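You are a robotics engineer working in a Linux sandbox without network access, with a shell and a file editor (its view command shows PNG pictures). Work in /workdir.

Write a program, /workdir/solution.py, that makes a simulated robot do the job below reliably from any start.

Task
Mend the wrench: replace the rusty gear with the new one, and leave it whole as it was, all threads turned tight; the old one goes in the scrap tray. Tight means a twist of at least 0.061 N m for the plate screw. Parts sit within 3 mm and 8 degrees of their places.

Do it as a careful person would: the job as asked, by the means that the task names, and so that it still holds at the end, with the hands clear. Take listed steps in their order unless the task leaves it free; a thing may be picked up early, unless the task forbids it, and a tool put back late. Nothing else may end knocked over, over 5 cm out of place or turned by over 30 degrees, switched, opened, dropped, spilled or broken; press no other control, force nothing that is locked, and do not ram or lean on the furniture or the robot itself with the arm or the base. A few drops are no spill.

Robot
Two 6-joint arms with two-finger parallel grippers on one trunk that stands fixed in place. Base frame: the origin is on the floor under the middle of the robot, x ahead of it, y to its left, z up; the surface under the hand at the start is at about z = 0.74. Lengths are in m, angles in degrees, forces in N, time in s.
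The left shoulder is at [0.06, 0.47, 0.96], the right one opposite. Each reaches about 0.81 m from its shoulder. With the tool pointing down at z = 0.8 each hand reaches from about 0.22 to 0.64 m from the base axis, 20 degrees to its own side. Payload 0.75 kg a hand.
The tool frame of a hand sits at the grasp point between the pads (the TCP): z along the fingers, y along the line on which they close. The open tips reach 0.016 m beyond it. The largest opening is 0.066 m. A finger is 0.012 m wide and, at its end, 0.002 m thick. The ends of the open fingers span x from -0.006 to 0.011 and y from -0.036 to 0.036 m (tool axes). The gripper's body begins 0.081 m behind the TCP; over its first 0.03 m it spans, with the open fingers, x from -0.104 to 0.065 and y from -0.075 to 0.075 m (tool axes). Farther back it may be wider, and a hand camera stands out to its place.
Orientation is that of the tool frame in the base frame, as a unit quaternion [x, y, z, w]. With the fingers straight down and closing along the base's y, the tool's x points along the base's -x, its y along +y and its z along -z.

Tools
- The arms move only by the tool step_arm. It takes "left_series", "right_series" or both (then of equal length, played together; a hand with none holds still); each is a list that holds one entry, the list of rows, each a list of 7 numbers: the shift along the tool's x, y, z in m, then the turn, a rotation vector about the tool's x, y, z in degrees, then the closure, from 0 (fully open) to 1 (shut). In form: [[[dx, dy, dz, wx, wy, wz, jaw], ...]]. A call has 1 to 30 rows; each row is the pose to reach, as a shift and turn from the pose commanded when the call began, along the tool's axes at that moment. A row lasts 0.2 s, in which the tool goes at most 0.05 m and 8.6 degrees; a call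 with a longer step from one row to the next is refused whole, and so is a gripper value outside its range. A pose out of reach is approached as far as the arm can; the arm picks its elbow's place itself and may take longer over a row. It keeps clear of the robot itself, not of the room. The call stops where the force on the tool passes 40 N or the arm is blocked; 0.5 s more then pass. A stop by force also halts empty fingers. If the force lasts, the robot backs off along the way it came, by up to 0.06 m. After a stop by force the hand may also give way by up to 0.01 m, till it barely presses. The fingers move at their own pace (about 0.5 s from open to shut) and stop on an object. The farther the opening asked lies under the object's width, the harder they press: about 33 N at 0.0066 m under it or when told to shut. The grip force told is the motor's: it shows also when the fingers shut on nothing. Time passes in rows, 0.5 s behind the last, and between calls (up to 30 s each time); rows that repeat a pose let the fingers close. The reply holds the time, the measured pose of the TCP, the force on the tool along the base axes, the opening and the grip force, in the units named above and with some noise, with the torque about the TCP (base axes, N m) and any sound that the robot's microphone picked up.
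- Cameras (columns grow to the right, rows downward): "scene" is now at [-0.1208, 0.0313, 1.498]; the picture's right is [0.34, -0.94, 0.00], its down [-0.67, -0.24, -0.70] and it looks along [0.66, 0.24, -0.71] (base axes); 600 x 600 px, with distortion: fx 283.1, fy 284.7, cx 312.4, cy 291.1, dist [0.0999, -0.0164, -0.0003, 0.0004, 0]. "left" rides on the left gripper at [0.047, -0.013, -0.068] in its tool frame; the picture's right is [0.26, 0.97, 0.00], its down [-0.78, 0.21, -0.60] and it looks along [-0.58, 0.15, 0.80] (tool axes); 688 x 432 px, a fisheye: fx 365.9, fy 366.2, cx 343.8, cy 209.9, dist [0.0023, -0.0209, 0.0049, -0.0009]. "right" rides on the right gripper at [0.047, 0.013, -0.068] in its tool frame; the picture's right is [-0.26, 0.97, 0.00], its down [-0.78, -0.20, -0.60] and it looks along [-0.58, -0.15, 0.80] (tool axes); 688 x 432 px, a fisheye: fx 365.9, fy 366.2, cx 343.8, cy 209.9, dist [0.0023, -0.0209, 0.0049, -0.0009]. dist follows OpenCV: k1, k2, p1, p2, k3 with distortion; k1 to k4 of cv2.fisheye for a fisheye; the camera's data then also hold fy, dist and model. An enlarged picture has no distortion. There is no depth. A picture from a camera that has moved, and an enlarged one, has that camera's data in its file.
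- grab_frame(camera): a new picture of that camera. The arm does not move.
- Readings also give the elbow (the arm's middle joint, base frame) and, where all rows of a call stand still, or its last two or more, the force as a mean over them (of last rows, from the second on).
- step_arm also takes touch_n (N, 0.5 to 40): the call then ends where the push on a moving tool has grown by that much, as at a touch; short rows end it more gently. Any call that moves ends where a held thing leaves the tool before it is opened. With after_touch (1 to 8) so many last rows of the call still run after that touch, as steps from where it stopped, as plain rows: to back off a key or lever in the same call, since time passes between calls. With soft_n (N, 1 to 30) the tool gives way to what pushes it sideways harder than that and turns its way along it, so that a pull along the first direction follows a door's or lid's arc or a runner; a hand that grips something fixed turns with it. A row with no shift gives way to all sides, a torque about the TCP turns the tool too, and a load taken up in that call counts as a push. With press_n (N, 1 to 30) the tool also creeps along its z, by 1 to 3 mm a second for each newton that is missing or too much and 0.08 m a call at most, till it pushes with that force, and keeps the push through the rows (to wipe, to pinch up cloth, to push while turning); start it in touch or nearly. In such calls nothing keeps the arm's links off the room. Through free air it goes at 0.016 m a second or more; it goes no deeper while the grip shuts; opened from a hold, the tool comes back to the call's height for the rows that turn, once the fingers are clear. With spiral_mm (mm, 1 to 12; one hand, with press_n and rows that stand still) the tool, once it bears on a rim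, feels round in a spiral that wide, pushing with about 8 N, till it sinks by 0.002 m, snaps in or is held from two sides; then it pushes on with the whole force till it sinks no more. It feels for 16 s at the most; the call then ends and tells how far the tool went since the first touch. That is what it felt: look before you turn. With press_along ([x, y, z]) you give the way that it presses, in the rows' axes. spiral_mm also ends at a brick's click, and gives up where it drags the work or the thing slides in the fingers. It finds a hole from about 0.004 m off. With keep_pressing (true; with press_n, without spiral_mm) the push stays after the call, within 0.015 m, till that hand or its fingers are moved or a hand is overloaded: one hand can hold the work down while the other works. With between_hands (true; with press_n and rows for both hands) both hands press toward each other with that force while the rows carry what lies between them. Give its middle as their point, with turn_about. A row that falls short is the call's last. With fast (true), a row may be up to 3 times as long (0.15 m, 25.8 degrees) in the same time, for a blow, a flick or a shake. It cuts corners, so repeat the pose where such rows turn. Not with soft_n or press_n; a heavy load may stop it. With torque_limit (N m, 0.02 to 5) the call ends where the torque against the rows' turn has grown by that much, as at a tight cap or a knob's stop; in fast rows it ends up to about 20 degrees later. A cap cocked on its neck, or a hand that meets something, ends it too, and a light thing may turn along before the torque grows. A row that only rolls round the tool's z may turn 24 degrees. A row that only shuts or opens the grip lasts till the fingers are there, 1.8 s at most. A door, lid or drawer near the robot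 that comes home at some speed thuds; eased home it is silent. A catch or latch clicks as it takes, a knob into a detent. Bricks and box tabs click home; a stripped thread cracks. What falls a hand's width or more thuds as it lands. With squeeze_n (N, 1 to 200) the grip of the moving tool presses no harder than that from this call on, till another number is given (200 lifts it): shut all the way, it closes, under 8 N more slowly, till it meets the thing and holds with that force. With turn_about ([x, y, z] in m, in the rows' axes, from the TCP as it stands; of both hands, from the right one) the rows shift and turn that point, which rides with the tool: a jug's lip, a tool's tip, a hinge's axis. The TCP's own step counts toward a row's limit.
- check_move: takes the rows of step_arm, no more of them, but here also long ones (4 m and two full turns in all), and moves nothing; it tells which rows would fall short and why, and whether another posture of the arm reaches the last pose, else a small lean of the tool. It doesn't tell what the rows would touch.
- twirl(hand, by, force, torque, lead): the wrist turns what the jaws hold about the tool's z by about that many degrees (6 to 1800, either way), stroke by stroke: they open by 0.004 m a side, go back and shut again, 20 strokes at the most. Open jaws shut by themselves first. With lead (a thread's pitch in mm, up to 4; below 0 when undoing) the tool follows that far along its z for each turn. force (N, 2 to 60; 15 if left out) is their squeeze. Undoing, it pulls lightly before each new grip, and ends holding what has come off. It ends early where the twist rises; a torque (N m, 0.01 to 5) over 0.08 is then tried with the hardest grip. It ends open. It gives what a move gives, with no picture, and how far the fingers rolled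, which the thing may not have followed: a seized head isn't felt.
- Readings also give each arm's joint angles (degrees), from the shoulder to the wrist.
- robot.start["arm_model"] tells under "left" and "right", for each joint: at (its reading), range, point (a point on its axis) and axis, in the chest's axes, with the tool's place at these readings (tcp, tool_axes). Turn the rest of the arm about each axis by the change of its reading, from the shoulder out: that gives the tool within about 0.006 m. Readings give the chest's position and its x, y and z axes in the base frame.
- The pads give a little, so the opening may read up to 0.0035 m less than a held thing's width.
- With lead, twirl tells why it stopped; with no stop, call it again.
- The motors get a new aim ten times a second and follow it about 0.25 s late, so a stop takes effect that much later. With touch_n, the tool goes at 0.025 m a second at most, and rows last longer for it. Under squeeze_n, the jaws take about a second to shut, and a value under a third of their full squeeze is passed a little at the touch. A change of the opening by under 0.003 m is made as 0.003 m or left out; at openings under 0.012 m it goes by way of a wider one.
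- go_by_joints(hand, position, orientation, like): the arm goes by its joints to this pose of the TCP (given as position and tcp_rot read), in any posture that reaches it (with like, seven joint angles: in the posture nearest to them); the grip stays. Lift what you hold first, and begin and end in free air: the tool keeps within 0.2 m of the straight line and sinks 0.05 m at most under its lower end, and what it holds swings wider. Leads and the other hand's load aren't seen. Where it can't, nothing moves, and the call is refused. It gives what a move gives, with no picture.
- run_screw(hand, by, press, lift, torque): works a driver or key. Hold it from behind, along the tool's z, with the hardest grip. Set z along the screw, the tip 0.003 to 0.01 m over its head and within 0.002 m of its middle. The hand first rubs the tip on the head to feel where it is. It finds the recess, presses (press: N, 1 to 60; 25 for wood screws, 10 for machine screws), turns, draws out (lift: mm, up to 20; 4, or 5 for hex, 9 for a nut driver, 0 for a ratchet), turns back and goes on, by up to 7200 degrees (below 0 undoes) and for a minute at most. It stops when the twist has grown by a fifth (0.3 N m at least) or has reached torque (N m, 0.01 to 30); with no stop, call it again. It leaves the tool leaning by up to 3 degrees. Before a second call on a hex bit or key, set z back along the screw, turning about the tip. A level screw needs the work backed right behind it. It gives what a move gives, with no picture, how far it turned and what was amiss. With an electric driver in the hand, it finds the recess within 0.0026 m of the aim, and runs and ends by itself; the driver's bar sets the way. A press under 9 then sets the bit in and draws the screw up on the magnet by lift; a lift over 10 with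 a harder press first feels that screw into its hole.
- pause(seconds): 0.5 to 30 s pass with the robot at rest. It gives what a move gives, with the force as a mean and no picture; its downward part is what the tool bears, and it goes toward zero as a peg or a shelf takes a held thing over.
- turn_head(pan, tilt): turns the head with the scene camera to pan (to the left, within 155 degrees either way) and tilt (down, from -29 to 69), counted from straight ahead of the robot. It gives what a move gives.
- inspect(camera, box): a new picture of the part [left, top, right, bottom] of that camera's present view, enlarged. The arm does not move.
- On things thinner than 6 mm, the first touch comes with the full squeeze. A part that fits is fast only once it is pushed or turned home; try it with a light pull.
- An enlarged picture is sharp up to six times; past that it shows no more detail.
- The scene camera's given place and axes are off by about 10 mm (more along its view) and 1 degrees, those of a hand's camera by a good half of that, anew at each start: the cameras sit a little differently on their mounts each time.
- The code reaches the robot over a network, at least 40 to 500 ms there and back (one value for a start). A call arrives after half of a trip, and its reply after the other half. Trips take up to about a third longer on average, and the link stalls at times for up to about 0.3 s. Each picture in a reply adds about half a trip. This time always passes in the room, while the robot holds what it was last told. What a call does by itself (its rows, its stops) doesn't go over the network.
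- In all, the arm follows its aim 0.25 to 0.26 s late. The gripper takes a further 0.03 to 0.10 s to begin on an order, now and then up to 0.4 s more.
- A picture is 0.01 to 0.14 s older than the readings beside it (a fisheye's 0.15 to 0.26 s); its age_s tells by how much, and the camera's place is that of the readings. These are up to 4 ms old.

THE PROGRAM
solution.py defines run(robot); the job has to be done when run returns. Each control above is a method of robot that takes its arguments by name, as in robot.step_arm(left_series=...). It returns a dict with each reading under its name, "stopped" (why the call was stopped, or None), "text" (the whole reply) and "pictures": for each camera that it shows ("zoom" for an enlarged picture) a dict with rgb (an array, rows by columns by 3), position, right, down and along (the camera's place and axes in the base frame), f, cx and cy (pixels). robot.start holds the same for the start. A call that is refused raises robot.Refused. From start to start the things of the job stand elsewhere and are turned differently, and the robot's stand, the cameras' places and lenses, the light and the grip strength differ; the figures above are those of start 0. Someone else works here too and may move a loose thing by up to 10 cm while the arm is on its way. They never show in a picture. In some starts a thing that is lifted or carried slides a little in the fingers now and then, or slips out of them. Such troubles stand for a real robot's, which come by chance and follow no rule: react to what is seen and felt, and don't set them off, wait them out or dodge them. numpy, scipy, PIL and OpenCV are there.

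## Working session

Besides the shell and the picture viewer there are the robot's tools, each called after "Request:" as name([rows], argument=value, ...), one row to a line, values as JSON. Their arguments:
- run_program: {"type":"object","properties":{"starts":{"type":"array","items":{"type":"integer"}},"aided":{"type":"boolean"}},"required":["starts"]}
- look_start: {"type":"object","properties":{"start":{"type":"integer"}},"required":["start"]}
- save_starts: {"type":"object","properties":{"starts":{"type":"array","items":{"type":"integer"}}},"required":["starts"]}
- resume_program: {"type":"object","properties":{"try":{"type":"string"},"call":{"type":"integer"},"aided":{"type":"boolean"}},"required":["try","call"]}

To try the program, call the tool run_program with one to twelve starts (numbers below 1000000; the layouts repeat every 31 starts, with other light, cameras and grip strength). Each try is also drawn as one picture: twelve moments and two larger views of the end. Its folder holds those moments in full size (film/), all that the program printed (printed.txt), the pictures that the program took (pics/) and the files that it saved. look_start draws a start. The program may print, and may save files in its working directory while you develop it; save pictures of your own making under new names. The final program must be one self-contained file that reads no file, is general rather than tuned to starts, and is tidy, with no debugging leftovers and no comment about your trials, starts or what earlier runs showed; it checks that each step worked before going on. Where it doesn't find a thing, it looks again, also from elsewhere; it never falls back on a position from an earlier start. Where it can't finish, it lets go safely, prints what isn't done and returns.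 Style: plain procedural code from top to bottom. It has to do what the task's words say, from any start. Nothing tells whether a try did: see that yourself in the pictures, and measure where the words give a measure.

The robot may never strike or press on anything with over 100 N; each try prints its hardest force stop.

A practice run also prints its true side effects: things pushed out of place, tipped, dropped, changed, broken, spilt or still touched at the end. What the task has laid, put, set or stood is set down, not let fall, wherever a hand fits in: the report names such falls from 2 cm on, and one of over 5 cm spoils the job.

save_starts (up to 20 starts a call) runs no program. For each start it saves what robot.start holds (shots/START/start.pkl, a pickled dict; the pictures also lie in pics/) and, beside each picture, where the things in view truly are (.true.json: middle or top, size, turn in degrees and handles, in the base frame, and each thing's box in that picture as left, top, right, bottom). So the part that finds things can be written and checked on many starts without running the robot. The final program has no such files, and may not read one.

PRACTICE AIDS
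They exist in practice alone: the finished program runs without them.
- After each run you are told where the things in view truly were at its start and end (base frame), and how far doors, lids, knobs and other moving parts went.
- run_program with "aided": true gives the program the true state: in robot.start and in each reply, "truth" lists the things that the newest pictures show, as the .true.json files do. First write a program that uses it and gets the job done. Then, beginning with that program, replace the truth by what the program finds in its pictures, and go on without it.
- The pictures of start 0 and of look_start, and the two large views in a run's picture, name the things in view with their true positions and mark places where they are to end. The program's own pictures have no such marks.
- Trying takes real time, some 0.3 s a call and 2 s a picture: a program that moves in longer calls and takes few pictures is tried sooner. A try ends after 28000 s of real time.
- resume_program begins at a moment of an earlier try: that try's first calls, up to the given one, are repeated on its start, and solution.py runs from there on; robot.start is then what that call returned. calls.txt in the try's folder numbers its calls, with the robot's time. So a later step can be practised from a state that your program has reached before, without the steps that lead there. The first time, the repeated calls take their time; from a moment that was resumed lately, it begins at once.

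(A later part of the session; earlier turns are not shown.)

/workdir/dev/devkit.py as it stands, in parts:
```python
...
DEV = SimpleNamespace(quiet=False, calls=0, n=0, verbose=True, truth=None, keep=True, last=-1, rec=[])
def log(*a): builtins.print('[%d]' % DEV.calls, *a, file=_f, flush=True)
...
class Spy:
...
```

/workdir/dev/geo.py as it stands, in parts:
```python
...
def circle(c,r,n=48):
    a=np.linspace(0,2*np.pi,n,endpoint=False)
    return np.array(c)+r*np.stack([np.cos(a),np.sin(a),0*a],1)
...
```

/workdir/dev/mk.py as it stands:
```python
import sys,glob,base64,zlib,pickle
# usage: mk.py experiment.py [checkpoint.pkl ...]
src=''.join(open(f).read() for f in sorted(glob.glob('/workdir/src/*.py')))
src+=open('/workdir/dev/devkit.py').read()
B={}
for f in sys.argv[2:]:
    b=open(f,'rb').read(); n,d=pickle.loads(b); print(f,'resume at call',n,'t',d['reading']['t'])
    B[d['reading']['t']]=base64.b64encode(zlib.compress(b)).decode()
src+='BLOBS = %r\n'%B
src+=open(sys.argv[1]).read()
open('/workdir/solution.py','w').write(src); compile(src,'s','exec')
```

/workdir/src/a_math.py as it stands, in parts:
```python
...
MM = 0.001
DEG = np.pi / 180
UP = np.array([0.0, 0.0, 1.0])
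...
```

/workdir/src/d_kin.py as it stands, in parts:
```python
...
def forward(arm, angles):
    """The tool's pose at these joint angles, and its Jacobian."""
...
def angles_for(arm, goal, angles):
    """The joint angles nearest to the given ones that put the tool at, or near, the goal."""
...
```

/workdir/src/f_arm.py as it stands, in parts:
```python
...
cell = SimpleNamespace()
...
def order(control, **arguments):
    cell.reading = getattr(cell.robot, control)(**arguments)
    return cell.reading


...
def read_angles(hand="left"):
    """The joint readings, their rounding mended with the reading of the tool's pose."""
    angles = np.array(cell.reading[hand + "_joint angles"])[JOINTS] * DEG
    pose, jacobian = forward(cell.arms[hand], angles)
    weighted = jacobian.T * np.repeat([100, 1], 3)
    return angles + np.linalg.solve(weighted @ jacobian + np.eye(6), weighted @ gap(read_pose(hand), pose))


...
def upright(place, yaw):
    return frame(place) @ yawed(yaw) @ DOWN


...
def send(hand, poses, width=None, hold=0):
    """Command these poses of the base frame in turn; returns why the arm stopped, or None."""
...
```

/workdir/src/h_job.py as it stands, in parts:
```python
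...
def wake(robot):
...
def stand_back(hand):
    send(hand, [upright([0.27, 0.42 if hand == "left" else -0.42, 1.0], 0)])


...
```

Request:
run_program(starts=[6,2], aided=true)

```text
start 6: the program ran to its end; ended at 342 s after 194 calls; force stops 0; side effects: none; picture: runs/026_start6/film.png
truly, at the start (base frame, m): gear middle [0.543, 0.065, 0.779], turned -179.0 degrees; ratchet cover plate middle [0.465, 0.07, 0.786], turned -90.0 degrees; plate screw middle [0.453, 0.038, 0.78], turned -90.0 degrees; plate screw middle [0.477, 0.038, 0.78], turned -90.0 degrees; red reversing lever middle [0.465, 0.05, 0.791], turned -90.0 degrees; rusty gear middle [0.465, 0.088, 0.785], turned -90.0 degrees; scrap tray top [0.54, 0.303, 0.756], turned -90.0 degrees; wrench body middle [0.465, -0.031, 0.766], turned -90.0 degrees; scrap tray middle [0.54, 0.303, 0.766], turned -90.0 degrees; blue work board middle [0.5, 0.018, 0.767], turned -90.0 degrees; yellow t-handle hex key middle [0.52, -0.277, 0.811], turned -90.0 degrees
truly, at the end (base frame, m): gear middle [0.543, 0.065, 0.779], turned -179.0 degrees; ratchet cover plate middle [0.465, 0.07, 0.786], turned -90.0 degrees; plate screw middle [0.453, 0.038, 0.78], turned -90.0 degrees; plate screw middle [0.477, 0.038, 0.78], turned -90.0 degrees; red reversing lever middle [0.465, 0.05, 0.791], turned -90.0 degrees; rusty gear middle [0.465, 0.088, 0.785], turned -90.0 degrees; scrap tray top [0.54, 0.303, 0.756], turned -90.0 degrees; wrench body middle [0.465, -0.031, 0.766], turned -90.0 degrees; blue work board middle [0.5, 0.018, 0.767], turned -90.0 degrees; scrap tray middle [0.54, 0.303, 0.766], turned -90.0 degrees; wrench leaflet middle [0.775, -0.034, 0.873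], turned -91.0 degrees; yellow t-handle hex key middle [0.52, -0.277, 0.811], turned -90.0 degrees

start 2: the program ran to its end; ended at 321 s after 194 calls; force stops 0; side effects: none; picture: runs/026_start2/film.png
truly, at the start (base frame, m): gear middle [0.368, 0.084, 0.779], turned 55.0 degrees; ratchet cover plate middle [0.465, 0.07, 0.786], turned -90.0 degrees; red reversing lever middle [0.465, 0.05, 0.791], turned -90.0 degrees; rusty gear middle [0.465, 0.088, 0.785], turned -90.0 degrees; scrap tray top [0.54, 0.303, 0.756], turned -90.0 degrees; wrench body middle [0.465, -0.031, 0.766], turned -90.0 degrees; blue work board middle [0.5, 0.018, 0.767], turned -90.0 degrees; yellow t-handle hex key middle [0.52, -0.277, 0.811], turned -90.0 degrees; scrap tray middle [0.54, 0.303, 0.766], turned -90.0 degrees
truly, at the end (base frame, m): gear middle [0.368, 0.084, 0.779], turned 55.0 degrees; ratchet cover plate middle [0.465, 0.07, 0.786], turned -90.0 degrees; plate screw middle [0.453, 0.038, 0.78], turned -90.0 degrees; plate screw middle [0.477, 0.038, 0.78], turned -90.0 degrees; red reversing lever middle [0.465, 0.05, 0.791], turned -90.0 degrees; rusty gear middle [0.465, 0.088, 0.785], turned -90.0 degrees; scrap tray top [0.54, 0.303, 0.756], turned -90.0 degrees; wrench body middle [0.465, -0.031, 0.766], turned -90.0 degrees; blue work board middle [0.5, 0.018, 0.767], turned -90.0 degrees; scrap tray middle [0.54, 0.303, 0.766], turned -90.0 degrees; yellow t-handle hex key middle [0.52, -0.277, 0.811], turned -90.0 degrees; wrench leaflet middle [0.808, 0.097, 0.873], turned -79.0 degrees
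```

```bash
cd /workdir && cut -c1-200 runs/026_start*/log.txt
```

```text
[14] roll1            rms step [0.71 0.07 0.57] q4 [2.52 1.79 1.62 1.72 1.7  1.08 0.54 0.88 1.61 0.53 1.3  1.3 ]
[26] roll1+tiny       rms step [0.41 0.06 0.29] q4 [1.3  1.3  1.04 0.98 0.97 0.75 0.75 0.75 0.15 0.68 0.88 1.23]
[38] roll1+3tiny      rms step [0.59 0.13 0.66] q4 [ 1.24  1.13 -0.07  1.09  0.9   0.46  1.24  1.27  1.55  0.66  0.43  0.81]
[50] roll 10x.1       rms step [0.57 0.1  0.45] q4 [0.82 1.43 1.1  1.42 1.4  0.96 0.96 0.29 1.09 1.44 1.35 1.82]
[62] roll1 hold8      rms step [0.44 0.07 0.48] q4 [0.92 1.09 1.41 0.16 0.22 0.42 0.71 0.56 0.96 0.74 0.01 0.12]
[74] roll20+tiny      rms step [0.4  0.18 0.44] q4 [1.21 1.14 1.32 1.42 0.75 1.08 1.12 1.6  1.   1.52 0.95 0.39]
[86] sh.3             rms step [0.44 0.02 0.61] q4 [0.93 1.49 0.75 1.44 1.01 1.74 1.13 1.54 0.75 1.43 1.03 1.46]
[98] sh.3+tiny        rms step [0.48 0.02 0.61] q4 [1.04 1.25 1.28 1.86 1.17 1.64 0.55 1.43 0.99 1.44 0.93 1.55]
[110] sh 3x.1          rms step [0.39 0.03 0.5 ] q4 [0.84 1.34 1.   1.1  0.62 1.19 1.11 1.69 1.06 1.42 0.78 1.49]
[122] base.3           rms step [0.24 0.01 0.22] q4 [1.51 1.62 1.62 1.8  1.54 1.2  1.32 1.61 1.46 1.43 1.12 1.4 ]
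[134] c z3             rms step [0.64 0.03 0.37] q4 [1.21 1.21 1.08 1.91 1.53 2.15 1.89 1.85 1.73 1.62 1.5  1.91]
[146] c z6             rms step [0.48 0.02 0.11] q4 [1.7  1.68 1.59 1.83 1.79 1.67 1.56 1.6  1.44 1.53 1.53 1.59]
[158] c z1.5           rms step [0.32 0.02 0.21] q4 [1.55 1.46 1.31 1.58 1.49 1.85 1.65 1.9  1.87 1.57 1.79 1.91]
[170] c z 4x1.5        rms step [0.5  0.03 0.27] q4 [1.85 1.73 1.64 1.52 1.2  1.82 1.8  1.8  1.64 2.01 1.7  1.52]
[182] wrist.3          rms step [0.34 0.01 0.47] q4 [1.12 1.42 1.12 1.55 1.25 1.55 0.75 1.39 1.09 1.88 1.54 1.81]
[194] wrist.15         rms step [0.41 0.02 0.34] q4 [1.66 2.11 1.45 1.6  1.3  1.8  1.51 1.66 1.51 1.66 1.38 1.14]
[14] roll1            rms step [0.41 0.11 0.44] q4 [0.61 1.11 0.75 0.82 1.43 0.7  1.28 0.97 0.96 0.82 0.95 0.36]
[26] roll1+tiny       rms step [0.36 0.16 0.34] q4 [0.36 0.37 0.85 0.82 1.29 0.75 0.75 0.76 1.01 0.41 0.58 0.41]
[38] roll1+3tiny      rms step [0.16 0.03 0.28] q4 [1.17 1.07 0.48 0.86 0.53 0.59 0.83 0.68 0.59 0.95 0.91 0.74]
[50] roll 10x.1       rms step [0.55 0.08 0.42] q4 [1.12 0.32 0.64 0.53 0.93 1.07 1.05 0.75 0.92 0.93 0.62 1.51]
[62] roll1 hold8      rms step [0.18 0.05 0.27] q4 [0.47 0.72 0.53 1.03 1.02 1.03 1.03 1.21 0.71 0.88 0.94 0.64]
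[74] roll20+tiny      rms step [0.37 0.06 0.32] q4 [0.42 0.61 0.24 1.   0.85 0.42 0.61 0.62 0.61 0.74 0.93 1.21]
[86] sh.3             rms step [0.47 0.01 0.55] q4 [0.44 1.4  0.95 1.1  0.72 1.31 0.63 0.73 0.24 0.94 0.73 1.38]
[98] sh.3+tiny        rms step [0.13 0.03 0.37] q4 [0.77 1.16 0.71 1.22 0.72 1.19 0.93 1.03 0.9  1.11 0.84 1.29]
[110] sh 3x.1          rms step [0.4  0.02 0.5 ] q4 [1.02 0.97 0.71 1.35 0.85 1.65 0.73 1.   0.58 0.86 0.93 1.32]
[122] base.3           rms step [0.47 0.13 0.41] q4 [1.42 1.3  1.06 0.47 1.35 1.44 0.94 1.44 1.11 1.05 0.94 0.68]
[134] c z3             rms step [0.37 0.02 0.24] q4 [0.86 0.75 0.45 0.63 0.8  1.01 0.66 1.   0.79 1.01 0.68 0.63]
[146] c z6             rms step [0.74 0.02 0.32] q4 [0.72 0.91 0.39 0.92 0.54 0.74 0.53 0.91 0.87 1.16 0.97 0.85]
[158] c z1.5           rms step [0.25 0.02 0.23] q4 [0.85 1.   0.66 0.63 0.36 0.63 0.78 0.53 0.37 0.64 0.58 0.96]
[170] c z 4x1.5        rms step [0.64 0.02 0.3 ] q4 [0.36 0.65 0.36 0.96 0.43 0.61 0.67 0.61 0.9  0.78 0.63 0.74]
[182] wrist.3          rms step [0.31 0.08 0.44] q4 [0.42 0.6  0.29 0.74 0.51 0.81 0.51 1.14 0.62 0.92 0.62 1.46]
[194] wrist.15         rms step [0.1  0.01 0.22] q4 [1.31 1.24 1.09 1.24 1.09 1.21 1.06 1.44 1.29 1.74 1.59 1.74]
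```

```bash
cd /workdir && cat > dev/x21.py <<'E'
R=[]
def show(tag):
    q=read_angles(); r=cell.reading; qc=angles_for(cell.arms['left'],cell.command['left'],q)
    R.append((tag,qc,q,r.get('left_mean force',r['left_contact_force']),r['left_wrist_torque']))
    log('%-8s'%tag,'cmd',(qc-DEV.q0)/DEG,'q',(q-DEV.q0)/DEG,'F',r.get('left_mean force',r['left_contact_force']),'T',r['left_wrist_torque'],'t',r['t'])
def jstep(dq,tag,hold=2):
    arm=cell.arms['left']; qc=angles_for(arm,cell.command['left'],read_angles())
    send('left',[forward(arm,qc+np.array(dq)*DEG)[0]],hold=hold); show(tag)
def run(robot):
    wake(Spy(robot)); stand_back('right')
    for place in ([.36,.2,.87],[.46,.05,.87]):
        goal=upright(place,-45)
        r=order('go_by_joints',hand='left',position=list(map(float,place)),orientation=list(map(float,Rotation.from_matrix(goal[:3,:3]).as_quat())))
        log(r['text'][:400]); cell.command['left']=goal
        DEV.q0=angles_for(cell.arms['left'],cell.command['left'],read_angles()); log(DEV.q0/DEG); show('start')
        jstep(np.zeros(6),'none')
        for j,d in ((0,.12),(1,.25),(2,.2),(3,.1),(4,.1),(5,.12)):
            for s in [1]*7+[-1]*14+[1]*7: jstep(np.eye(6)[j]*d*s,'j%d'%j)
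    pickle.dump((cell.arms['left'],R),open('ramps.pkl','wb'))
E
python3 dev/mk.py dev/x21.py
```

```text
(no output)
```

Request:
run_program(starts=[6,2], aided=true)

```text
start 6: the program ran to its end; ended at 486 s after 341 calls; force stops 0; side effects: none; picture: runs/027_start6/film.png
truly, at the start (base frame, m): gear middle [0.543, 0.065, 0.779], turned -179.0 degrees; ratchet cover plate middle [0.465, 0.07, 0.786], turned -90.0 degrees; plate screw middle [0.453, 0.038, 0.78], turned -90.0 degrees; plate screw middle [0.477, 0.038, 0.78], turned -90.0 degrees; red reversing lever middle [0.465, 0.05, 0.791], turned -90.0 degrees; rusty gear middle [0.465, 0.088, 0.785], turned -90.0 degrees; scrap tray top [0.54, 0.303, 0.756], turned -90.0 degrees; wrench body middle [0.465, -0.031, 0.766], turned -90.0 degrees; scrap tray middle [0.54, 0.303, 0.766], turned -90.0 degrees; blue work board middle [0.5, 0.018, 0.767], turned -90.0 degrees; yellow t-handle hex key middle [0.52, -0.277, 0.811], turned -90.0 degrees
truly, at the end (base frame, m): gear middle [0.543, 0.065, 0.779], turned -179.0 degrees; ratchet cover plate middle [0.465, 0.07, 0.786], turned -90.0 degrees; plate screw middle [0.453, 0.038, 0.78], turned -90.0 degrees; plate screw middle [0.477, 0.038, 0.78], turned -90.0 degrees; red reversing lever middle [0.465, 0.05, 0.791], turned -90.0 degrees; rusty gear middle [0.465, 0.088, 0.785], turned -90.0 degrees; scrap tray top [0.54, 0.303, 0.756], turned -90.0 degrees; wrench body middle [0.465, -0.031, 0.766], turned -90.0 degrees; blue work board middle [0.5, 0.018, 0.767], turned -90.0 degrees; scrap tray middle [0.54, 0.303, 0.766], turned -90.0 degrees; wrench leaflet middle [0.775, -0.034, 0.873], turned -91.0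 degrees; yellow t-handle hex key middle [0.52, -0.277, 0.811], turned -90.0 degrees

start 2: the program ran to its end; ended at 449 s after 341 calls; force stops 0; side effects: none; picture: runs/027_start2/film.png
truly, at the start (base frame, m): gear middle [0.368, 0.084, 0.779], turned 55.0 degrees; ratchet cover plate middle [0.465, 0.07, 0.786], turned -90.0 degrees; red reversing lever middle [0.465, 0.05, 0.791], turned -90.0 degrees; rusty gear middle [0.465, 0.088, 0.785], turned -90.0 degrees; scrap tray top [0.54, 0.303, 0.756], turned -90.0 degrees; wrench body middle [0.465, -0.031, 0.766], turned -90.0 degrees; blue work board middle [0.5, 0.018, 0.767], turned -90.0 degrees; yellow t-handle hex key middle [0.52, -0.277, 0.811], turned -90.0 degrees; scrap tray middle [0.54, 0.303, 0.766], turned -90.0 degrees
truly, at the end (base frame, m): gear middle [0.368, 0.084, 0.779], turned 55.0 degrees; ratchet cover plate middle [0.465, 0.07, 0.786], turned -90.0 degrees; plate screw middle [0.453, 0.038, 0.78], turned -90.0 degrees; plate screw middle [0.477, 0.038, 0.78], turned -90.0 degrees; red reversing lever middle [0.465, 0.05, 0.791], turned -90.0 degrees; rusty gear middle [0.465, 0.088, 0.785], turned -90.0 degrees; scrap tray top [0.54, 0.303, 0.756], turned -90.0 degrees; wrench body middle [0.465, -0.031, 0.766], turned -90.0 degrees; blue work board middle [0.5, 0.018, 0.767], turned -90.0 degrees; scrap tray middle [0.54, 0.303, 0.766], turned -90.0 degrees; yellow t-handle hex key middle [0.52, -0.277, 0.811], turned -90.0 degrees; wrench leaflet middle [0.808, 0.097, 0.873], turned -79.0 degrees
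```

```bash
cd /workdir && head -22 runs/027_start6/log.txt | cut -c1-200; cat > dev/plot.py <<'E'
import numpy as np, cv2
COL=[(255,80,80),(80,255,80),(90,160,255),(255,255,0),(255,0,255),(0,255,255)]
def plot(panels,w=1500,h=150,out='/workdir/pics/m.png'):
    im=np.zeros((h*len(panels),w,3),np.uint8)
    for i,(title,curves) in enumerate(panels):
        A=np.concatenate([np.ravel(c) for c in curves]); lo,hi=np.nanmin(A),np.nanmax(A); pad=(hi-lo)*.08+1e-9; lo-=pad; hi+=pad
        Y=lambda v:(i*h+(hi-np.asarray(v))/(hi-lo)*(h-1))
        cv2.line(im,(0,i*h),(w,i*h),(120,120,120))
        if lo<0<hi: cv2.line(im,(0,int(Y(0))),(w,int(Y(0))),(60,60,60))
        for c,col in zip(curves,COL):
            P=np.c_[np.linspace(5,w-5,len(c)),Y(c)].astype(np.int32); cv2.polylines(im,[P],False,col,1,cv2.LINE_AA)
            for p in P: cv2.circle(im,tuple(map(int,p)),2,col,-1)
        cv2.putText(im,'%s [%.2f, %.2f]'%(title,lo,hi),(3,i*h+14),0,.45,(255,255,255),1,cv2.LINE_AA)
    cv2.imwrite(out,im[...,::-1])
E
cat > dev/t32.py <<'E'
import sys; sys.path.insert(0,'dev')
from lib import *
from plot import plot
arm,R=pickle.load(open('runs/027_start6/ramps.pkl','rb')); R=R[:170]
C=np.array([r[1] for r in R])/DEG; Q=np.array([r[2] for r in R])/DEG; Q-=C[0]; C=C-C[0]
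J=forward(arm,R[0][2])[1]; F=np.array([r[3] for r in R]); T=np.array([r[4] for r in R])
t=J[3:,1]; r=np.cross(t,UP)
plot([('j%d'%j,[C[:,j],Q[:,j]]) for j in range(6)]+[('F r,t,z',[F@r,F@t,F[:,2]]),('T r,t,z',[T@r,T@t,T[:,2]])],h=135)
E
python3 dev/t32.py
```

```text
[2] t: 4.0
left_position: [0.3602, 0.2021, 0.8674]
left_tcp_rot: [0.376, 0.927, 0.003, -0.004]
left_contact_force: [1.3, -0.3, 2.7]
left_wrist_torque: [0.05, 0.08, 0.15]
left_width: 0.0661
left_finger_force: 0.0
left_joint angles: [41.8, 18.2, 0.0, 103.9, -0.2, 58.5, -2.3]
left_elbow: [0.1719, 0.3701, 1.226]
right_position: [0.2681, -0.4183, 0.999]
right_tcp_rot: [-0.001, 1.0, 0.007, 0.002]
right_cont
[2] [ 41.98  17.8  103.86  -0.01  58.39  -3.06]
[2] start    cmd [0. 0. 0. 0. 0. 0.] q [-0.16  0.36  0.03 -0.19  0.14  0.77] F [1.3, -0.3, 2.7] T [0.05, 0.08, 0.15] t 4.0
[3] none     cmd [-0. -0.  0.  0. -0. -0.] q [-0.17  0.35  0.12 -0.2  -0.    0.77] F [0.77, -0.45, 3.04] T [0.08, 0.07, 0.14] t 5.5
[4] j0       cmd [ 0.12 -0.    0.    0.   -0.   -0.  ] q [-0.17  0.51  0.08  0.01  0.04  0.16] F [-1.08, 1.24, 1.89] T [0.0, -0.12, 0.05] t 6.8
[5] j0       cmd [ 0.24 -0.    0.    0.   -0.   -0.  ] q [-0.17  0.51  0.08  0.01  0.04  0.16] F [0.12, 0.86, 2.27] T [-0.06, -0.12, 0.04] t 8.2
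[6] j0       cmd [ 0.36 -0.    0.    0.   -0.   -0.  ] q [0.05 0.49 0.1  0.01 0.05 0.14] F [-0.92, 1.69, 2.17] T [-0.05, -0.12, -0.07] t 9.7
[7] j0       cmd [ 0.48 -0.    0.    0.   -0.   -0.  ] q [ 0.34  0.5   0.12 -0.06  0.05  0.13] F [0.4, 0.78, 1.35] T [-0.12, -0.07, -0.05] t 11.2
[8] j0       cmd [ 0.6 -0.   0.   0.  -0.  -0. ] q [ 0.34  0.5   0.12 -0.06  0.05  0.13] F [0.58, 0.57, 1.2] T [-0.09, -0.03, -0.06] t 12.6
[9] j0       cmd [ 0.72 -0.    0.    0.   -0.   -0.  ] q [ 0.43  0.5   0.12 -0.04  0.05  0.17] F [1.44, 0.22, 1.38] T [-0.05, -0.05, -0.04] t 14.0
[10] j0       cmd [ 0.84 -0.    0.    0.   -0.   -0.  ] q [ 0.74  0.45  0.16 -0.17  0.05  0.17] F [1.54, 0.33, 1.25] T [-0.12, -0.04, 0.0] t 15.4
```

View /workdir/pics/m.png

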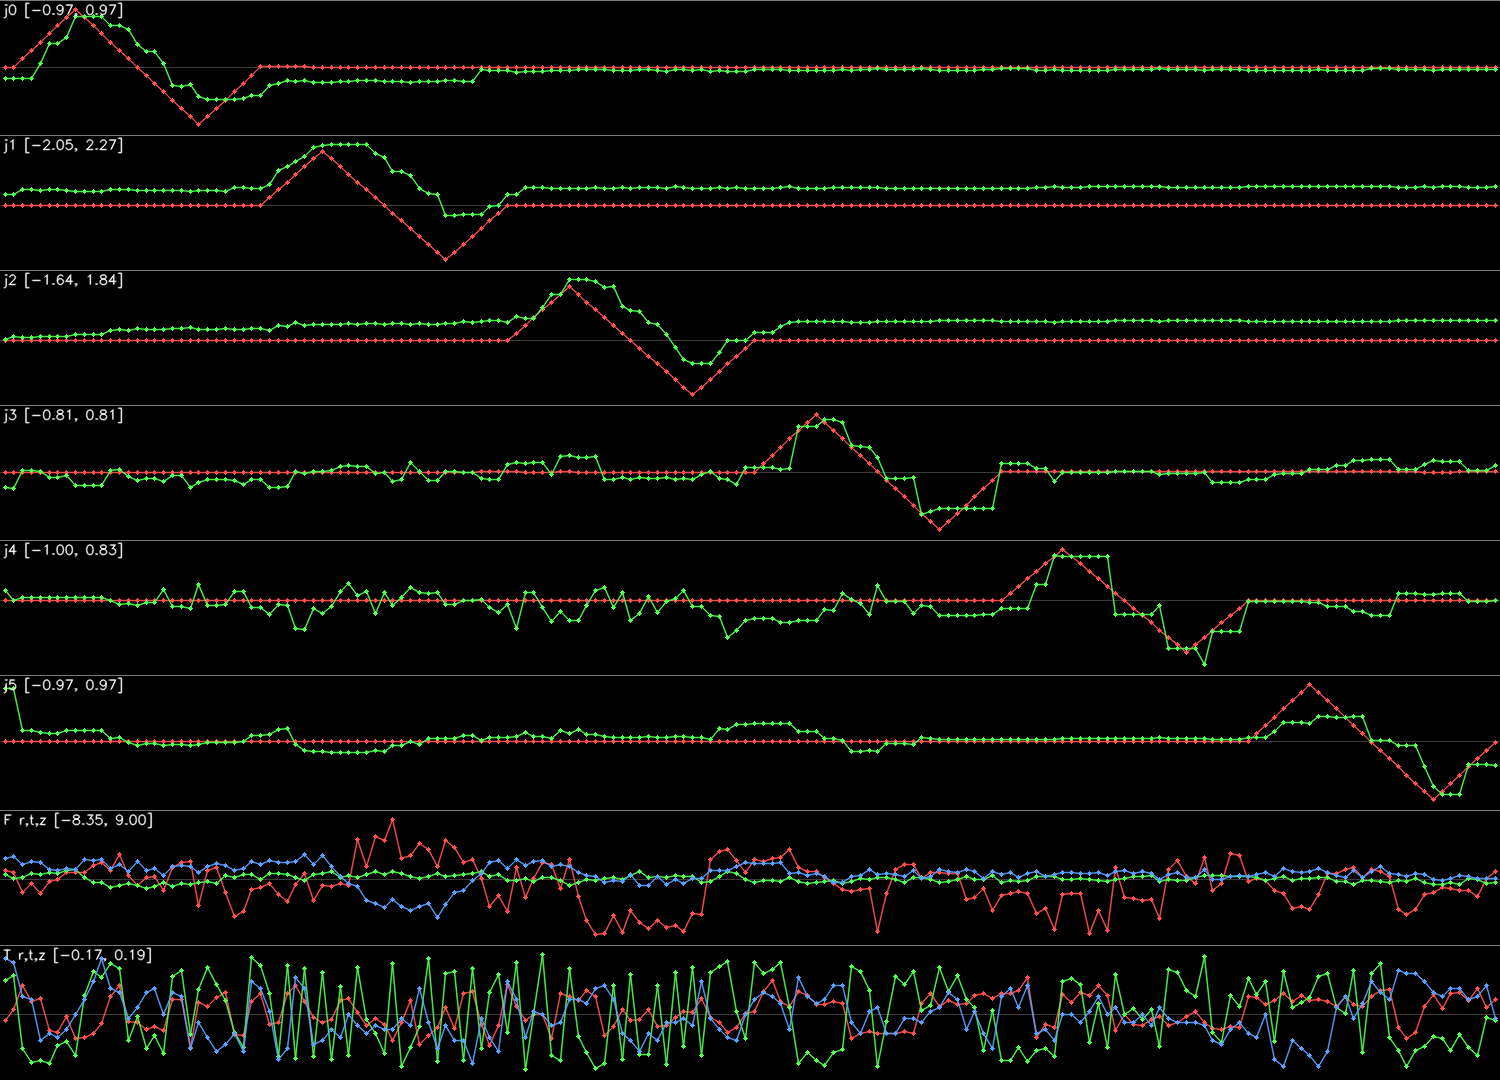

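```bash
cd /workdir && cat > dev/t32.py <<'E'
import sys; sys.path.insert(0,'dev')
from lib import *
from plot import plot
P=[]
for run,sl in (('027_start6',slice(170,None)),('027_start2',slice(0,None))):
    arm,R=pickle.load(open(f'runs/{run}/ramps.pkl','rb')); R=R[sl]
    C=np.array([r[1] for r in R])/DEG; Q=np.array([r[2] for r in R])/DEG; Z=np.repeat(C[::170],170,0); Q-=Z; C=C-Z
    P+=[(run+' j%d'%j,[C[:,j],Q[:,j]]) for j in (1,2,4)]
    P+=[('z',[np.array([forward(arm,r[k])[0][2,3] for r in R])/MM-870 for k in (1,2)])]
plot(P,h=135)
E
python3 dev/t32.py
```

```text
(no output)
```

View /workdir/pics/m.png

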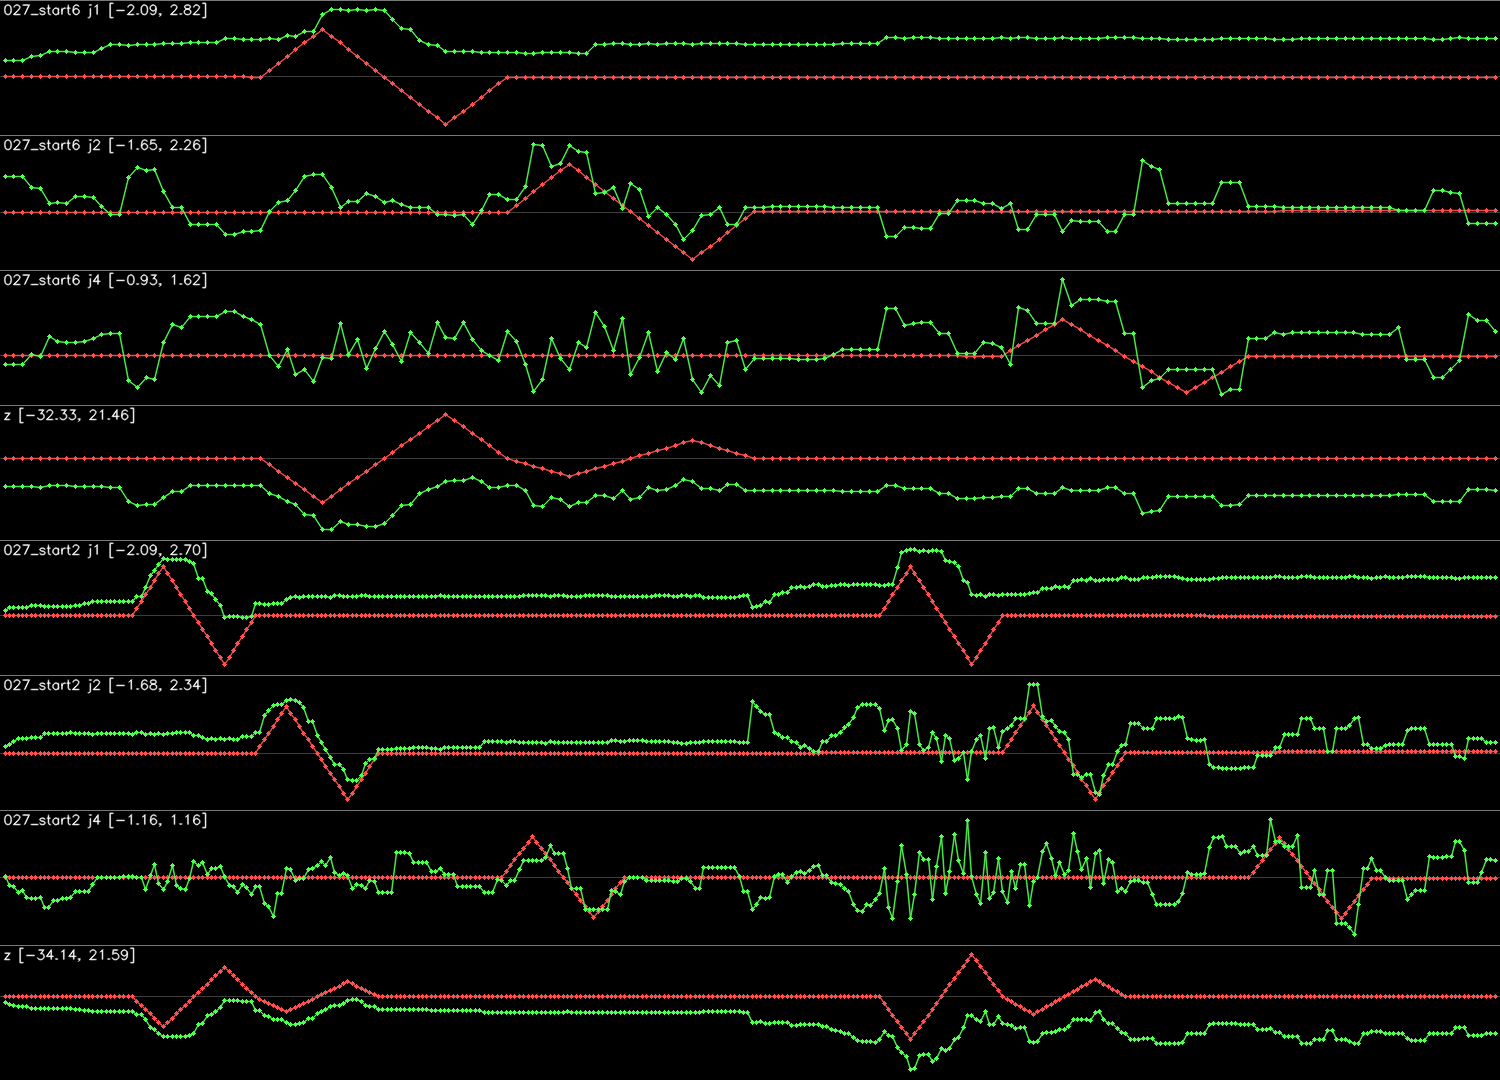

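```bash
cd /workdir && grep -l twirl runs/*/log.txt runs/*/printed.txt dev/*.py 2>/dev/null; for f in $(grep -l twirl runs/*/log.txt | head -3); do echo == $f; grep -n -B1 -A2 twirl $f | cut -c1-330 | head -40; done
```

```text
runs/010_start3/log.txt
runs/021_start0/log.txt
runs/021_start6/log.txt
dev/x11.py
dev/x3.py
== runs/010_start3/log.txt
31-[94] CHECKPOINT screw
32:[95] twirl STOP the grip shut on nothing ['fingers rolled: 0.0', 'strokes: 1', 'stopped: the grip shut on nothing']
33:[95] twirl t 191.0 tool [ -7.14 -52.48  55.97  -0.14   1.45 123.77] lag [  0.59  -0.93   2.75  -0.47  -1.42 -32.9 ] F [0.55, -0.43, 1.12] T [0.03, 0.06, -0.01] w 0.0 22.8
34-[98]    truth plate screw [0.404, 0.037, 0.78] -90.0 0 [0.772, 0.789]
35-[98]    truth plate screw [0.428, 0.037, 0.78] -88.0 0 [0.772, 0.789]
36:[99] twirl STOP the jaws are shut, and hold nothing ['fingers rolled: 0.0', 'strokes: 0', 'stopped: the jaws are shut, and hold nothing']
37:[99] twirl t 194.9 tool [ -7.14 -52.48  55.97  -0.14   1.45 123.77] lag [  0.59  -0.93   2.75  -0.47  -1.42 -32.9 ] F [0.49, -0.26, 1.07] T [0.06, 0.1, -0.02] w 0.0 22.4
38-[102]    truth plate screw [0.404, 0.037, 0.78] -90.0 0 [0.772, 0.789]
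39-[102]    truth plate screw [0.428, 0.037, 0.78] -88.0 0 [0.772, 0.789]
== runs/021_start0/log.txt
216-[163] steer miss [-0.5 -0.4  0.1] t 240.0 tool [ 13.02 -49.76  49.58  -0.88  -0.34 -49.3 ] lag [ 0.23  0.09 -0.37  0.14  0.12 -0.73] F [1.28, -1.44, -0.28] T [0.15, 0.02, 0.09] w 0.0165 0.0
217:[164] twirl STOP the grip shut on nothing ['fingers rolled: 28.0', 'strokes: 1', 'stopped: the grip shut on nothing']
218:[164] twirl t 275.0 tool [   7.95  -41.82   49.48    0.61    1.61 -139.5 ] lag [ 0.    0.03 -0.06 -0.01  0.05  0.  ] F [3.36, -3.53, 5.05] T [0.19, 0.13, 0.18] w 0.0295 32.4
219-[165]    truth plate screw [0.404, 0.037, 0.78] -84.0 0 [0.772, 0.789]
220-[165]    truth plate screw [0.428, 0.037, 0.78] -107.0 0 [0.772, 0.789]
221:[166] twirl STOP the jaws are shut, and hold nothing ['fingers rolled: 0.0', 'strokes: 0', 'stopped: the jaws are shut, and hold nothing']
222:[166] twirl t 277.5 tool [   7.97  -41.84   49.55    0.59    1.59 -139.5 ] lag [ 0.    0.05 -0.1  -0.01  0.1   0.  ] F [3.23, -3.31, 4.94] T [0.24, 0.12, 0.12] w 0.0295 32.6
223-[167]    truth plate screw [0.404, 0.036, 0.78] -84.0 0 [0.772, 0.789]
224-[167]    truth plate screw [0.428, 0.037, 0.78] -107.0 0 [0.772, 0.789]
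225:[168] twirl STOP the jaws are shut, and hold nothing ['fingers rolled: 0.0', 'strokes: 0', 'stopped: the jaws are shut, and hold nothing']
226:[168] twirl t 280.0 tool [   8.11  -41.89   49.57    0.58    1.54 -139.5 ] lag [ 0.01 -0.06  0.11 -0.04 -0.11  0.02] F [3.21, -3.31, 5.0] T [0.16, 0.1, 0.18] w 0.0295 32.7
227-[169]    truth plate screw [0.404, 0.036, 0.78] -84.0 0 [0.772, 0.789]
228-[169]    truth plate screw [0.428, 0.036, 0.78] -107.0 0 [0.772, 0.789]
== runs/021_start6/log.txt
221-[170] steer miss [-1.5  1.8  0.9] t 266.1 tool [ 13.52 -51.68  48.73  -2.65  -2.46 -46.9 ] lag [-0.2   0.52 -0.49 -0.19  0.6  -0.03] F [-3.13, 2.43, 2.27] T [-0.09, -0.06, -0.09] w 0.0161 0.1
222:[171] twirl STOP the grip shut on nothing ['fingers rolled: 0.0', 'strokes: 1', 'stopped: the grip shut on nothing']
223:[171] twirl t 282.1 tool [ 12.19 -53.08  56.47  -2.91  -2.02 -72.2 ] lag [ 0.    0.   -0.01 -0.01  0.   -0.01] F [-10.16, 10.1, -0.18] T [-0.05, -0.12, 0.01] w 0.0 21.9
224-[172]    truth plate screw [0.452, 0.039, 0.78] -90.0 0 [0.772, 0.789]
225-[172]    truth plate screw [0.476, 0.039, 0.78] -102.0 0 [0.772, 0.789]
226:[173] twirl STOP the jaws are shut, and hold nothing ['fingers rolled: 0.0', 'strokes: 0', 'stopped: the jaws are shut, and hold nothing']
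227:[173] twirl t 284.8 tool [ 12.19 -53.08  56.47  -2.91  -2.02 -72.2 ] lag [ 0.    0.   -0.01 -0.01  0.   -0.01] F [-10.22, 10.01, -0.11] T [-0.02, -0.1, 0.01] w 0.0 21.6
228-[174]    truth plate screw [0.452, 0.039, 0.78] -90.0 0 [0.772, 0.789]
229-[174]    truth plate screw [0.476, 0.039, 0.78] -102.0 0 [0.772, 0.789]
230:[175] twirl STOP the jaws are shut, and hold nothing ['fingers rolled: 0.0', 'strokes: 0', 'stopped: the jaws are shut, and hold nothing']
231:[175] twirl t 287.6 tool [ 12.19 -53.08  56.47  -2.91  -2.02 -72.2 ] lag [ 0.    0.   -0.01 -0.01  0.   -0.01] F [-10.28, 10.05, -0.26] T [0.01, -0.09, 0.04] w 0.0 21.9
232-[176]    truth plate screw [0.452, 0.039, 0.78] -90.0 0 [0.772, 0.789]
233-[176]    truth plate screw [0.476, 0.039, 0.78] -102.0 0 [0.772, 0.789]
```

```bash
cd /workdir && sed -n '/===== undone/,$p' runs/023_start6/log.txt | cut -c1-200 | sed -n 1,50p; grep -n "roll t" runs/022_start0/log.txt | cut -c1-200 | tail -40
```

```text
[211] ===== undone t 406.5 slack [ 0.83 -0.1  -0.84  0.13  0.74 -0.49]
[212]    truth ratchet pawl (-1 -31 6) y0 t0; gear (78 -25 0) y-89 t0; plate (0 -20 28) y0 t0; plate screw (-13 -52 24) y38 t0; plate screw (11 -52 25) y-111 t0; lever (-10 97 0) y-90 t0; rusty gear (
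[212] CHECKPOINT undone
[212] >> take plate 
[214] glide miss [ 2.6  5.4 -0.7] t 420.5 tool [ -2.73  -8.5   86.74  -0.52  -0.79 -90.8 ] lag [-0.18 -0.46 -1.1   0.05  1.64 -0.63] F [8.0, -7.4, -3.2] T [-0.13, -0.05, 0.09] w 0.0458 0.0
[215] glide miss [ 2.3  7.4 -1.9] t 421.9 tool [ -2.34 -10.5   69.94  -0.61  -0.49 -90.4 ] lag [-0.2   0.77 -0.3   0.11  0.76 -0.08] F [-4.8, 4.7, 2.2] T [0.14, 0.01, -0.13] w 0.0458 0.0
[217] fit 0.2s cam [-1.02  1.66  0.32  0.06  0.02  0.07] board 100%/222 body 99%/157 pawl 64%/96 plate 98%/267 rusty gear 21%/90 near screw 59%/126 far screw 69%/126
[217]      body on None [-0.56 -0.15  0.    0.    0.   -0.08] sd [0.09 0.08 0.   0.   0.   0.13]
[217]      plate on body [ 0.63 -0.01 28.    0.    0.    0.29] sd [0.06 0.06 0.   0.   0.   0.14]
[218] steer miss [  1.2   1.9 -20.1] t 424.4 tool [ -1.28  -5.2   70.1    0.55  -0.72 -89.8 ] lag [-0.37  0.78 -0.35 -0.03  1.07 -0.36] F [0.3, -0.57, 1.22] T [-0.1, -0.07, -0.09] w 0.0458 0.0
[219] steer miss [  0.1  -0.4 -19.7] t 425.8 tool [ -0.18  -2.98  69.72   0.67  -0.53 -89.5 ] lag [-0.33  0.74 -0.34  0.02  0.87 -0.48] F [-8.01, 7.11, 1.28] T [-0.02, 0.03, -0.01] w 0.0458 0.1
[220] steer miss [ 0.2 -0.4 -9.4] t 427.2 tool [ -0.11  -2.92  59.39   0.66  -0.12 -89.4 ] lag [-0.33  0.65 -0.26  0.13  0.79 -0.8 ] F [-6.07, 4.88, 2.06] T [0.1, 0.01, 0.02] w 0.0458 0.0
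[221] steer miss [ 0.7  0.1 -3.5] t 428.6 tool [ -0.5   -3.48  53.5    0.74   0.39 -89.5 ] lag [-0.37  0.17  0.44  0.04  0.18 -0.82] F [-10.76, 9.39, 1.14] T [0.01, -0.1, 0.07] w 0.0458 0.0
[222] steer miss [-0.5  0.9 -2.6] t 430.0 tool [  0.59  -4.19  52.63   0.43   0.07 -89.5 ] lag [-0.41  0.4   0.46  0.07  0.74 -0.89] F [1.13, -2.19, 2.58] T [0.11, 0.04, 0.09] w 0.0458 0.0
[223] steer miss [ 0.1 -0.2  1. ] t 431.4 tool [  0.04  -3.05  49.     0.45   0.1  -89.5 ] lag [-0.41  0.57 -0.09  0.12  1.25 -0.97] F [2.44, -3.18, 1.85] T [0.08, 0.05, 0.05] w 0.0458 0.0
[224] set_jaws t 433.1 tool [ -0.34  -2.14  49.05   0.47   0.41 -89.7 ] lag [-0.3   0.59 -0.12 -0.09  1.02 -0.57] F [-3.91, 2.44, 2.75] T [0.07, -0.31, 0.08] w 0.0343 28.1
[224] >> draw_off plate False 
[225] steer miss [ 0.1 -0.4 22.3] t 434.6 tool [ -0.44  -1.72  53.8    0.37   0.39 -89.9 ] lag [-0.25 -1.3  -0.31 -0.03  1.17 -0.48] F [9.49, -10.13, -7.11] T [0.0, -0.17, 0.09] w 0.0343 27.5
[226] steer miss [ 0.5 -0.  21. ] t 436.0 tool [ -0.85  -2.01  55.1    0.19   0.34 -89.8 ] lag [-0.25 -1.78 -0.7  -0.09  1.73 -0.47] F [15.32, -15.34, -10.4] T [0.13, 0.01, 0.11] w 0.0343 28.3
[227] steer miss [ 0.5  0.  20.7] t 437.4 tool [ -0.87  -2.09  55.31   0.19   0.35 -89.8 ] lag [-0.25 -2.52 -0.79 -0.14  1.78 -0.42] F [14.61, -15.18, -15.78] T [-0.2, -0.28, 0.07] w 0.0343 27.9
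[228] steer miss [ 0.6  0.1 20.6] t 438.8 tool [ -0.95  -2.1   55.5    0.19   0.35 -89.8 ] lag [-0.24 -3.24 -0.94 -0.18  1.87 -0.38] F [20.86, -20.26, -17.37] T [-0.19, -0.26, -0.13] w 0.0343 28.1
[229] steer miss [ 0.4 -0.2 20.3] t 440.2 tool [ -0.8   -1.86  55.78   0.22   0.37 -89.8 ] lag [-0.21 -3.97 -1.04 -0.22  1.81 -0.32] F [20.04, -19.44, -20.54] T [-0.21, -0.34, -0.15] w 0.0343 27.5
[230] steer miss [-0.7  0.4 -8.3] t 441.6 tool [  0.18  -2.36  57.36  -0.01  -0.02 -89.9 ] lag [-0.2   0.59 -1.29 -0.12  1.24 -0.31] F [1.93, -3.01, -2.05] T [0.05, 0.17, -0.12] w 0.0343 27.9
[231] steer miss [-0.5  0.5 -3.9] t 443.1 tool [  0.06  -2.46  52.93   0.08   0.07 -89.9 ] lag [-0.2   1.04 -1.36 -0.12  1.47 -0.24] F [-8.79, 7.35, 1.69] T [0.04, 0.09, -0.05] w 0.0343 28.4
[232] steer miss [-1.1  0.9 -2.3] t 444.5 tool [  0.62  -2.82  51.35  -0.04  -0.03 -89.8 ] lag [-0.17  1.22 -1.43 -0.17  1.52 -0.24] F [-5.01, 3.93, 2.79] T [0.02, 0.15, -0.09] w 0.0343 27.5
[233] steer miss [-0.9  1.1 -0.2] t 445.9 tool [  0.41  -3.02  49.28  -0.04   0.05 -89.8 ] lag [-0.17  1.27 -1.48 -0.2   1.59 -0.22] F [-8.04, 7.32, 2.98] T [0.05, 0.18, -0.11] w 0.0343 28.0
[233] << draw_off False
[234] set_jaws t 447.1 tool [  1.2   -2.33  48.23   0.26  -0.04 -89.6 ] lag [-0.16  1.02 -1.2   0.09  1.42 -0.49] F [-8.63, 7.39, 2.33] T [0.1, 0.13, 0.02] w 0.0465 0.1
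[235] steer miss [-0.2 -0.6 15.8] t 448.5 tool [  0.33  -2.61  52.2    0.27   0.28 -89.7 ] lag [-0.14 -0.96 -0.81  0.05  1.08 -0.5 ] F [-0.27, 0.05, -4.73] T [-0.13, -0.03, 0.06] w 0.0465 0.0
[236] steer miss [-2.5  1.4  5.2] t 450.0 tool [  2.42  -4.4   62.84  -0.44  -0.47 -89.7 ] lag [-0.11 -0.72 -0.74  0.06  1.64 -0.53] F [10.4, -10.27, -3.0] T [0.06, 0.0, 0.07] w 0.0465 0.0
[237] steer miss [-0.5 -0.4 -1.9] t 451.4 tool [  0.54  -2.65  69.94  -0.23  -0.25 -89.6 ] lag [-0.08 -0.49 -1.2   0.11  1.69 -0.6 ] F [7.84, -7.39, -3.34] T [-0.05, -0.09, 0.02] w 0.0465 0.0
[238] glide miss [-0.7  0.7 -0.7] t 452.9 tool [  1.24  -3.27  86.7   -0.37  -0.35 -89.6 ] lag [-0.06 -0.63 -1.53  0.07  1.55 -0.58] F [1.2, -1.7, -4.8] T [-0.02, -0.16, 0.02] w 0.0465 0.1
[239] glide miss [-1.1  1.6 -2.4] t 454.3 tool [  1.9   -5.47  88.41  -1.1   -0.59 -89.9 ] lag [ 0.15 -0.39 -1.   -0.16  1.34 -0.63] F [9.1, -8.5, -2.9] T [0.09, 0.01, 0.04] w 0.0465 0.1
[240] glide miss [-0.8  0.   1.2] t 455.8 tool [  1.59  -4.03  67.03  -0.59  -0.46 -90.  ] lag [ 0.33  1.03 -0.44 -0.22  1.06 -0.25] F [0.4, 0.8, 2.5] T [0.01, 0.12, 0.08] w 0.0465 0.0
[242] fit 0.2s cam [-0.71  1.12  0.42 -0.02  0.07 -0.  ] board 100%/234 body 95%/149 pawl 40%/85 plate 96%/285 rusty gear 24%/98 near screw 51%/129 far screw 53%/129
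[242]      body on None [-0.57 -0.13  0.    0.    0.   -0.23] sd [0.09 0.08 0.   0.   0.   0.14]
[242]      plate on body [ 0.99 -0.31 28.22 -0.51 -0.36  0.2 ] sd [0.07 0.06 0.   0.   0.   0.16]
[243] steer miss [  1.4  -0.5 -14. ] t 458.2 tool [ -0.99  -2.85  64.22  -0.22   0.24 -90.1 ] lag [ 0.33  0.86 -0.65 -0.23  1.26 -0.28] F [-5.49, 5.41, 1.54] T [0.01, -0.1, 0.09] w 0.0465 0.1
[244] steer miss [  1.5  -0.6 -12.8] t 459.7 tool [ -0.99  -2.75  63.09  -0.15   0.31 -90.1 ] lag [ 0.34  0.66 -0.48 -0.3   0.73 -0.23] F [-10.07, 9.06, 1.5] T [0.01, 0.03, -0.03] w 0.0465 0.1
[245] steer miss [ -0.3  -0.2 -12.7] t 461.1 tool [  0.62  -3.1   62.95  -0.27  -0.13 -90.2 ] lag [ 0.35  0.6  -0.4  -0.12  1.   -0.19] F [-0.7, 1.42, 1.62] T [0.01, 0.14, -0.1] w 0.0465 0.1
[246] steer miss [ 0.5 -0.9 -5.5] t 462.5 tool [ -0.13  -2.47  55.7   -0.04   0.11 -90.2 ] lag [ 0.36  0.79 -0.47 -0.08  0.93 -0.15] F [-3.53, 3.88, 2.3] T [0.02, 0.02, -0.04] w 0.0465 0.1
[247] steer miss [-1.1  0.7 -3.1] t 463.9 tool [  1.36  -3.99  53.31  -0.43  -0.28 -90.1 ] lag [ 0.36  0.78 -0.34 -0.09  1.16 -0.13] F [0.81, -0.42, 2.64] T [0.09, 0.1, -0.05] w 0.0465 0.0
[248] steer miss [-1.4  0.8 -1.2] t 465.3 tool [  1.69  -4.04  51.42  -0.48  -0.35 -90.1 ] lag [ 0.38  0.86 -0.27 -0.08  1.31 -0.09] F [1.38, -0.51, 2.85] T [0.11, 0.11, -0.08] w 0.0465 0.0
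[249] steer miss [-1.1  0.7 -0.2] t 466.7 tool [  1.44  -3.99  50.4   -0.45  -0.3  -90.2 ] lag [ 0.39  0.84 -0.19 -0.05  1.39 -0.07] F [1.82, -0.11, 3.09] T [0.07, 0.05, -0.07] w 0.0465 0.0
[250] steer miss [0.7 0.1 1.6] t 468.1 tool [ -0.24  -3.41  48.67  -0.29   0.15 -90.1 ] lag [ 0.39  0.65 -0.18 -0.25  1.22 -0.  ] F [-1.94, 2.43, 1.84] T [-0.1, -0.06, -0.12] w 0.0465 0.1
[251] set_jaws t 469.4 tool [ -0.45  -3.03  48.67   0.02   0.09 -90.  ] lag [ 0.31  0.61 -0.09  0.04  1.01 -0.27] F [-3.83, 4.18, 1.94] T [-0.06, 0.13, -0.07] w 0.0343 28.4
[251] >> draw_off plate False 
[252] steer miss [ 1.  -0.9 24.7] t 470.8 tool [ -1.39  -2.21  50.97   0.23   0.28 -90.  ] lag [ 0.3  -1.09 -0.19 -0.03  1.38 -0.2 ] F [12.55, -10.74, -5.78] T [-0.1, -0.13, -0.11] w 0.0343 27.8
[253] steer miss [ 1.  -0.2 18.7] t 472.3 tool [ -1.47  -2.81  57.     0.06   0.09 -90.1 ] lag [ 0.24 -1.24 -0.31 -0.04  1.25 -0.14] F [13.15, -11.64, -7.14] T [0.08, -0.1, -0.08] w 0.0343 28.0
[254] steer miss [ 0.9  0.1 16.7] t 473.9 tool [ -1.39  -3.11  58.98   0.08  -0.11 -90.1 ] lag [ 0.15 -1.79 -0.42  0.04  1.65 -0.18] F [15.53, -14.17, -10.61] T [-0.12, -0.13, -0.08] w 0.0343 28.3
94:[154] roll t 177.6 tool [-12.51 -48.11  47.84   0.26  -0.06  80.6 ] lag [ 0.17 -0.28  0.89  0.33 -0.75 -0.45] F [-5.1, 7.7, 1.2] T [-0.04, -0.09, 0.09] w 0.0159 0.2
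99:[165] roll t 198.8 tool [-13.53 -49.86  47.82   0.2   -0.04  80.4 ] lag [-0.01 -0.42  1.16  0.28 -0.84 -0.41] F [-4.3, 4.9, 2.2] T [-0.13, -0.11, 0.16] w 0.016 0.6
105:[176] roll t 215.2 tool [-12.67 -50.04  48.2   -0.1   -0.25  80.7 ] lag [-0.02 -0.01  0.08  0.03 -0.02 -1.01] F [0.4, -0.5, 0.9] T [0.06, 0.07, 0.09] w 0.0157 0.0
110:[187] roll t 234.3 tool [-12.08 -48.98  47.83   0.04  -0.25  80.6 ] lag [ 0.06 -0.02  0.03  0.13 -0.07 -0.85] F [-0.1, 1.8, -0.3] T [-0.11, 0.0, 0.12] w 0.0157 0.1
115:[198] roll t 253.7 tool [-12.74 -48.9   48.02   0.14  -0.18  80.8 ] lag [ 0.01  0.01  0.01  0.13 -0.2  -0.91] F [-2.6, 3.1, 0.8] T [0.07, 0.04, 0.08] w 0.0157 0.0
120:[209] roll t 272.3 tool [-12.39 -48.55  47.84   0.23  -0.1   80.6 ] lag [ 0.06 -0.09  0.16  0.13 -0.38 -0.85] F [-5.6, 6.5, 0.0] T [-0.07, -0.1, 0.08] w 0.0157 0.1
125:[220] roll t 292.6 tool [-12.41 -50.81  47.87  -0.4   -0.2   80.6 ] lag [ 0.03 -0.05  0.09 -0.21  0.22 -0.45] F [3.7, -6.8, -0.1] T [0.1, 0.08, 0.13] w 0.0157 0.0
130:[231] roll t 313.6 tool [-13.02 -50.24  47.86  -0.25  -0.14  80.3 ] lag [ 0.    0.01 -0.04 -0.16  0.12 -0.65] F [1.2, -1.4, -0.3] T [-0.11, -0.03, 0.11] w 0.0157 0.0
135:[242] roll t 331.9 tool [-13.07 -49.81  47.99  -0.01  -0.24  80.6 ] lag [-0.06  0.01 -0.    0.08 -0.04 -0.81] F [-3.4, 4.4, -0.1] T [-0.05, -0.07, 0.08] w 0.0157 0.0
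```

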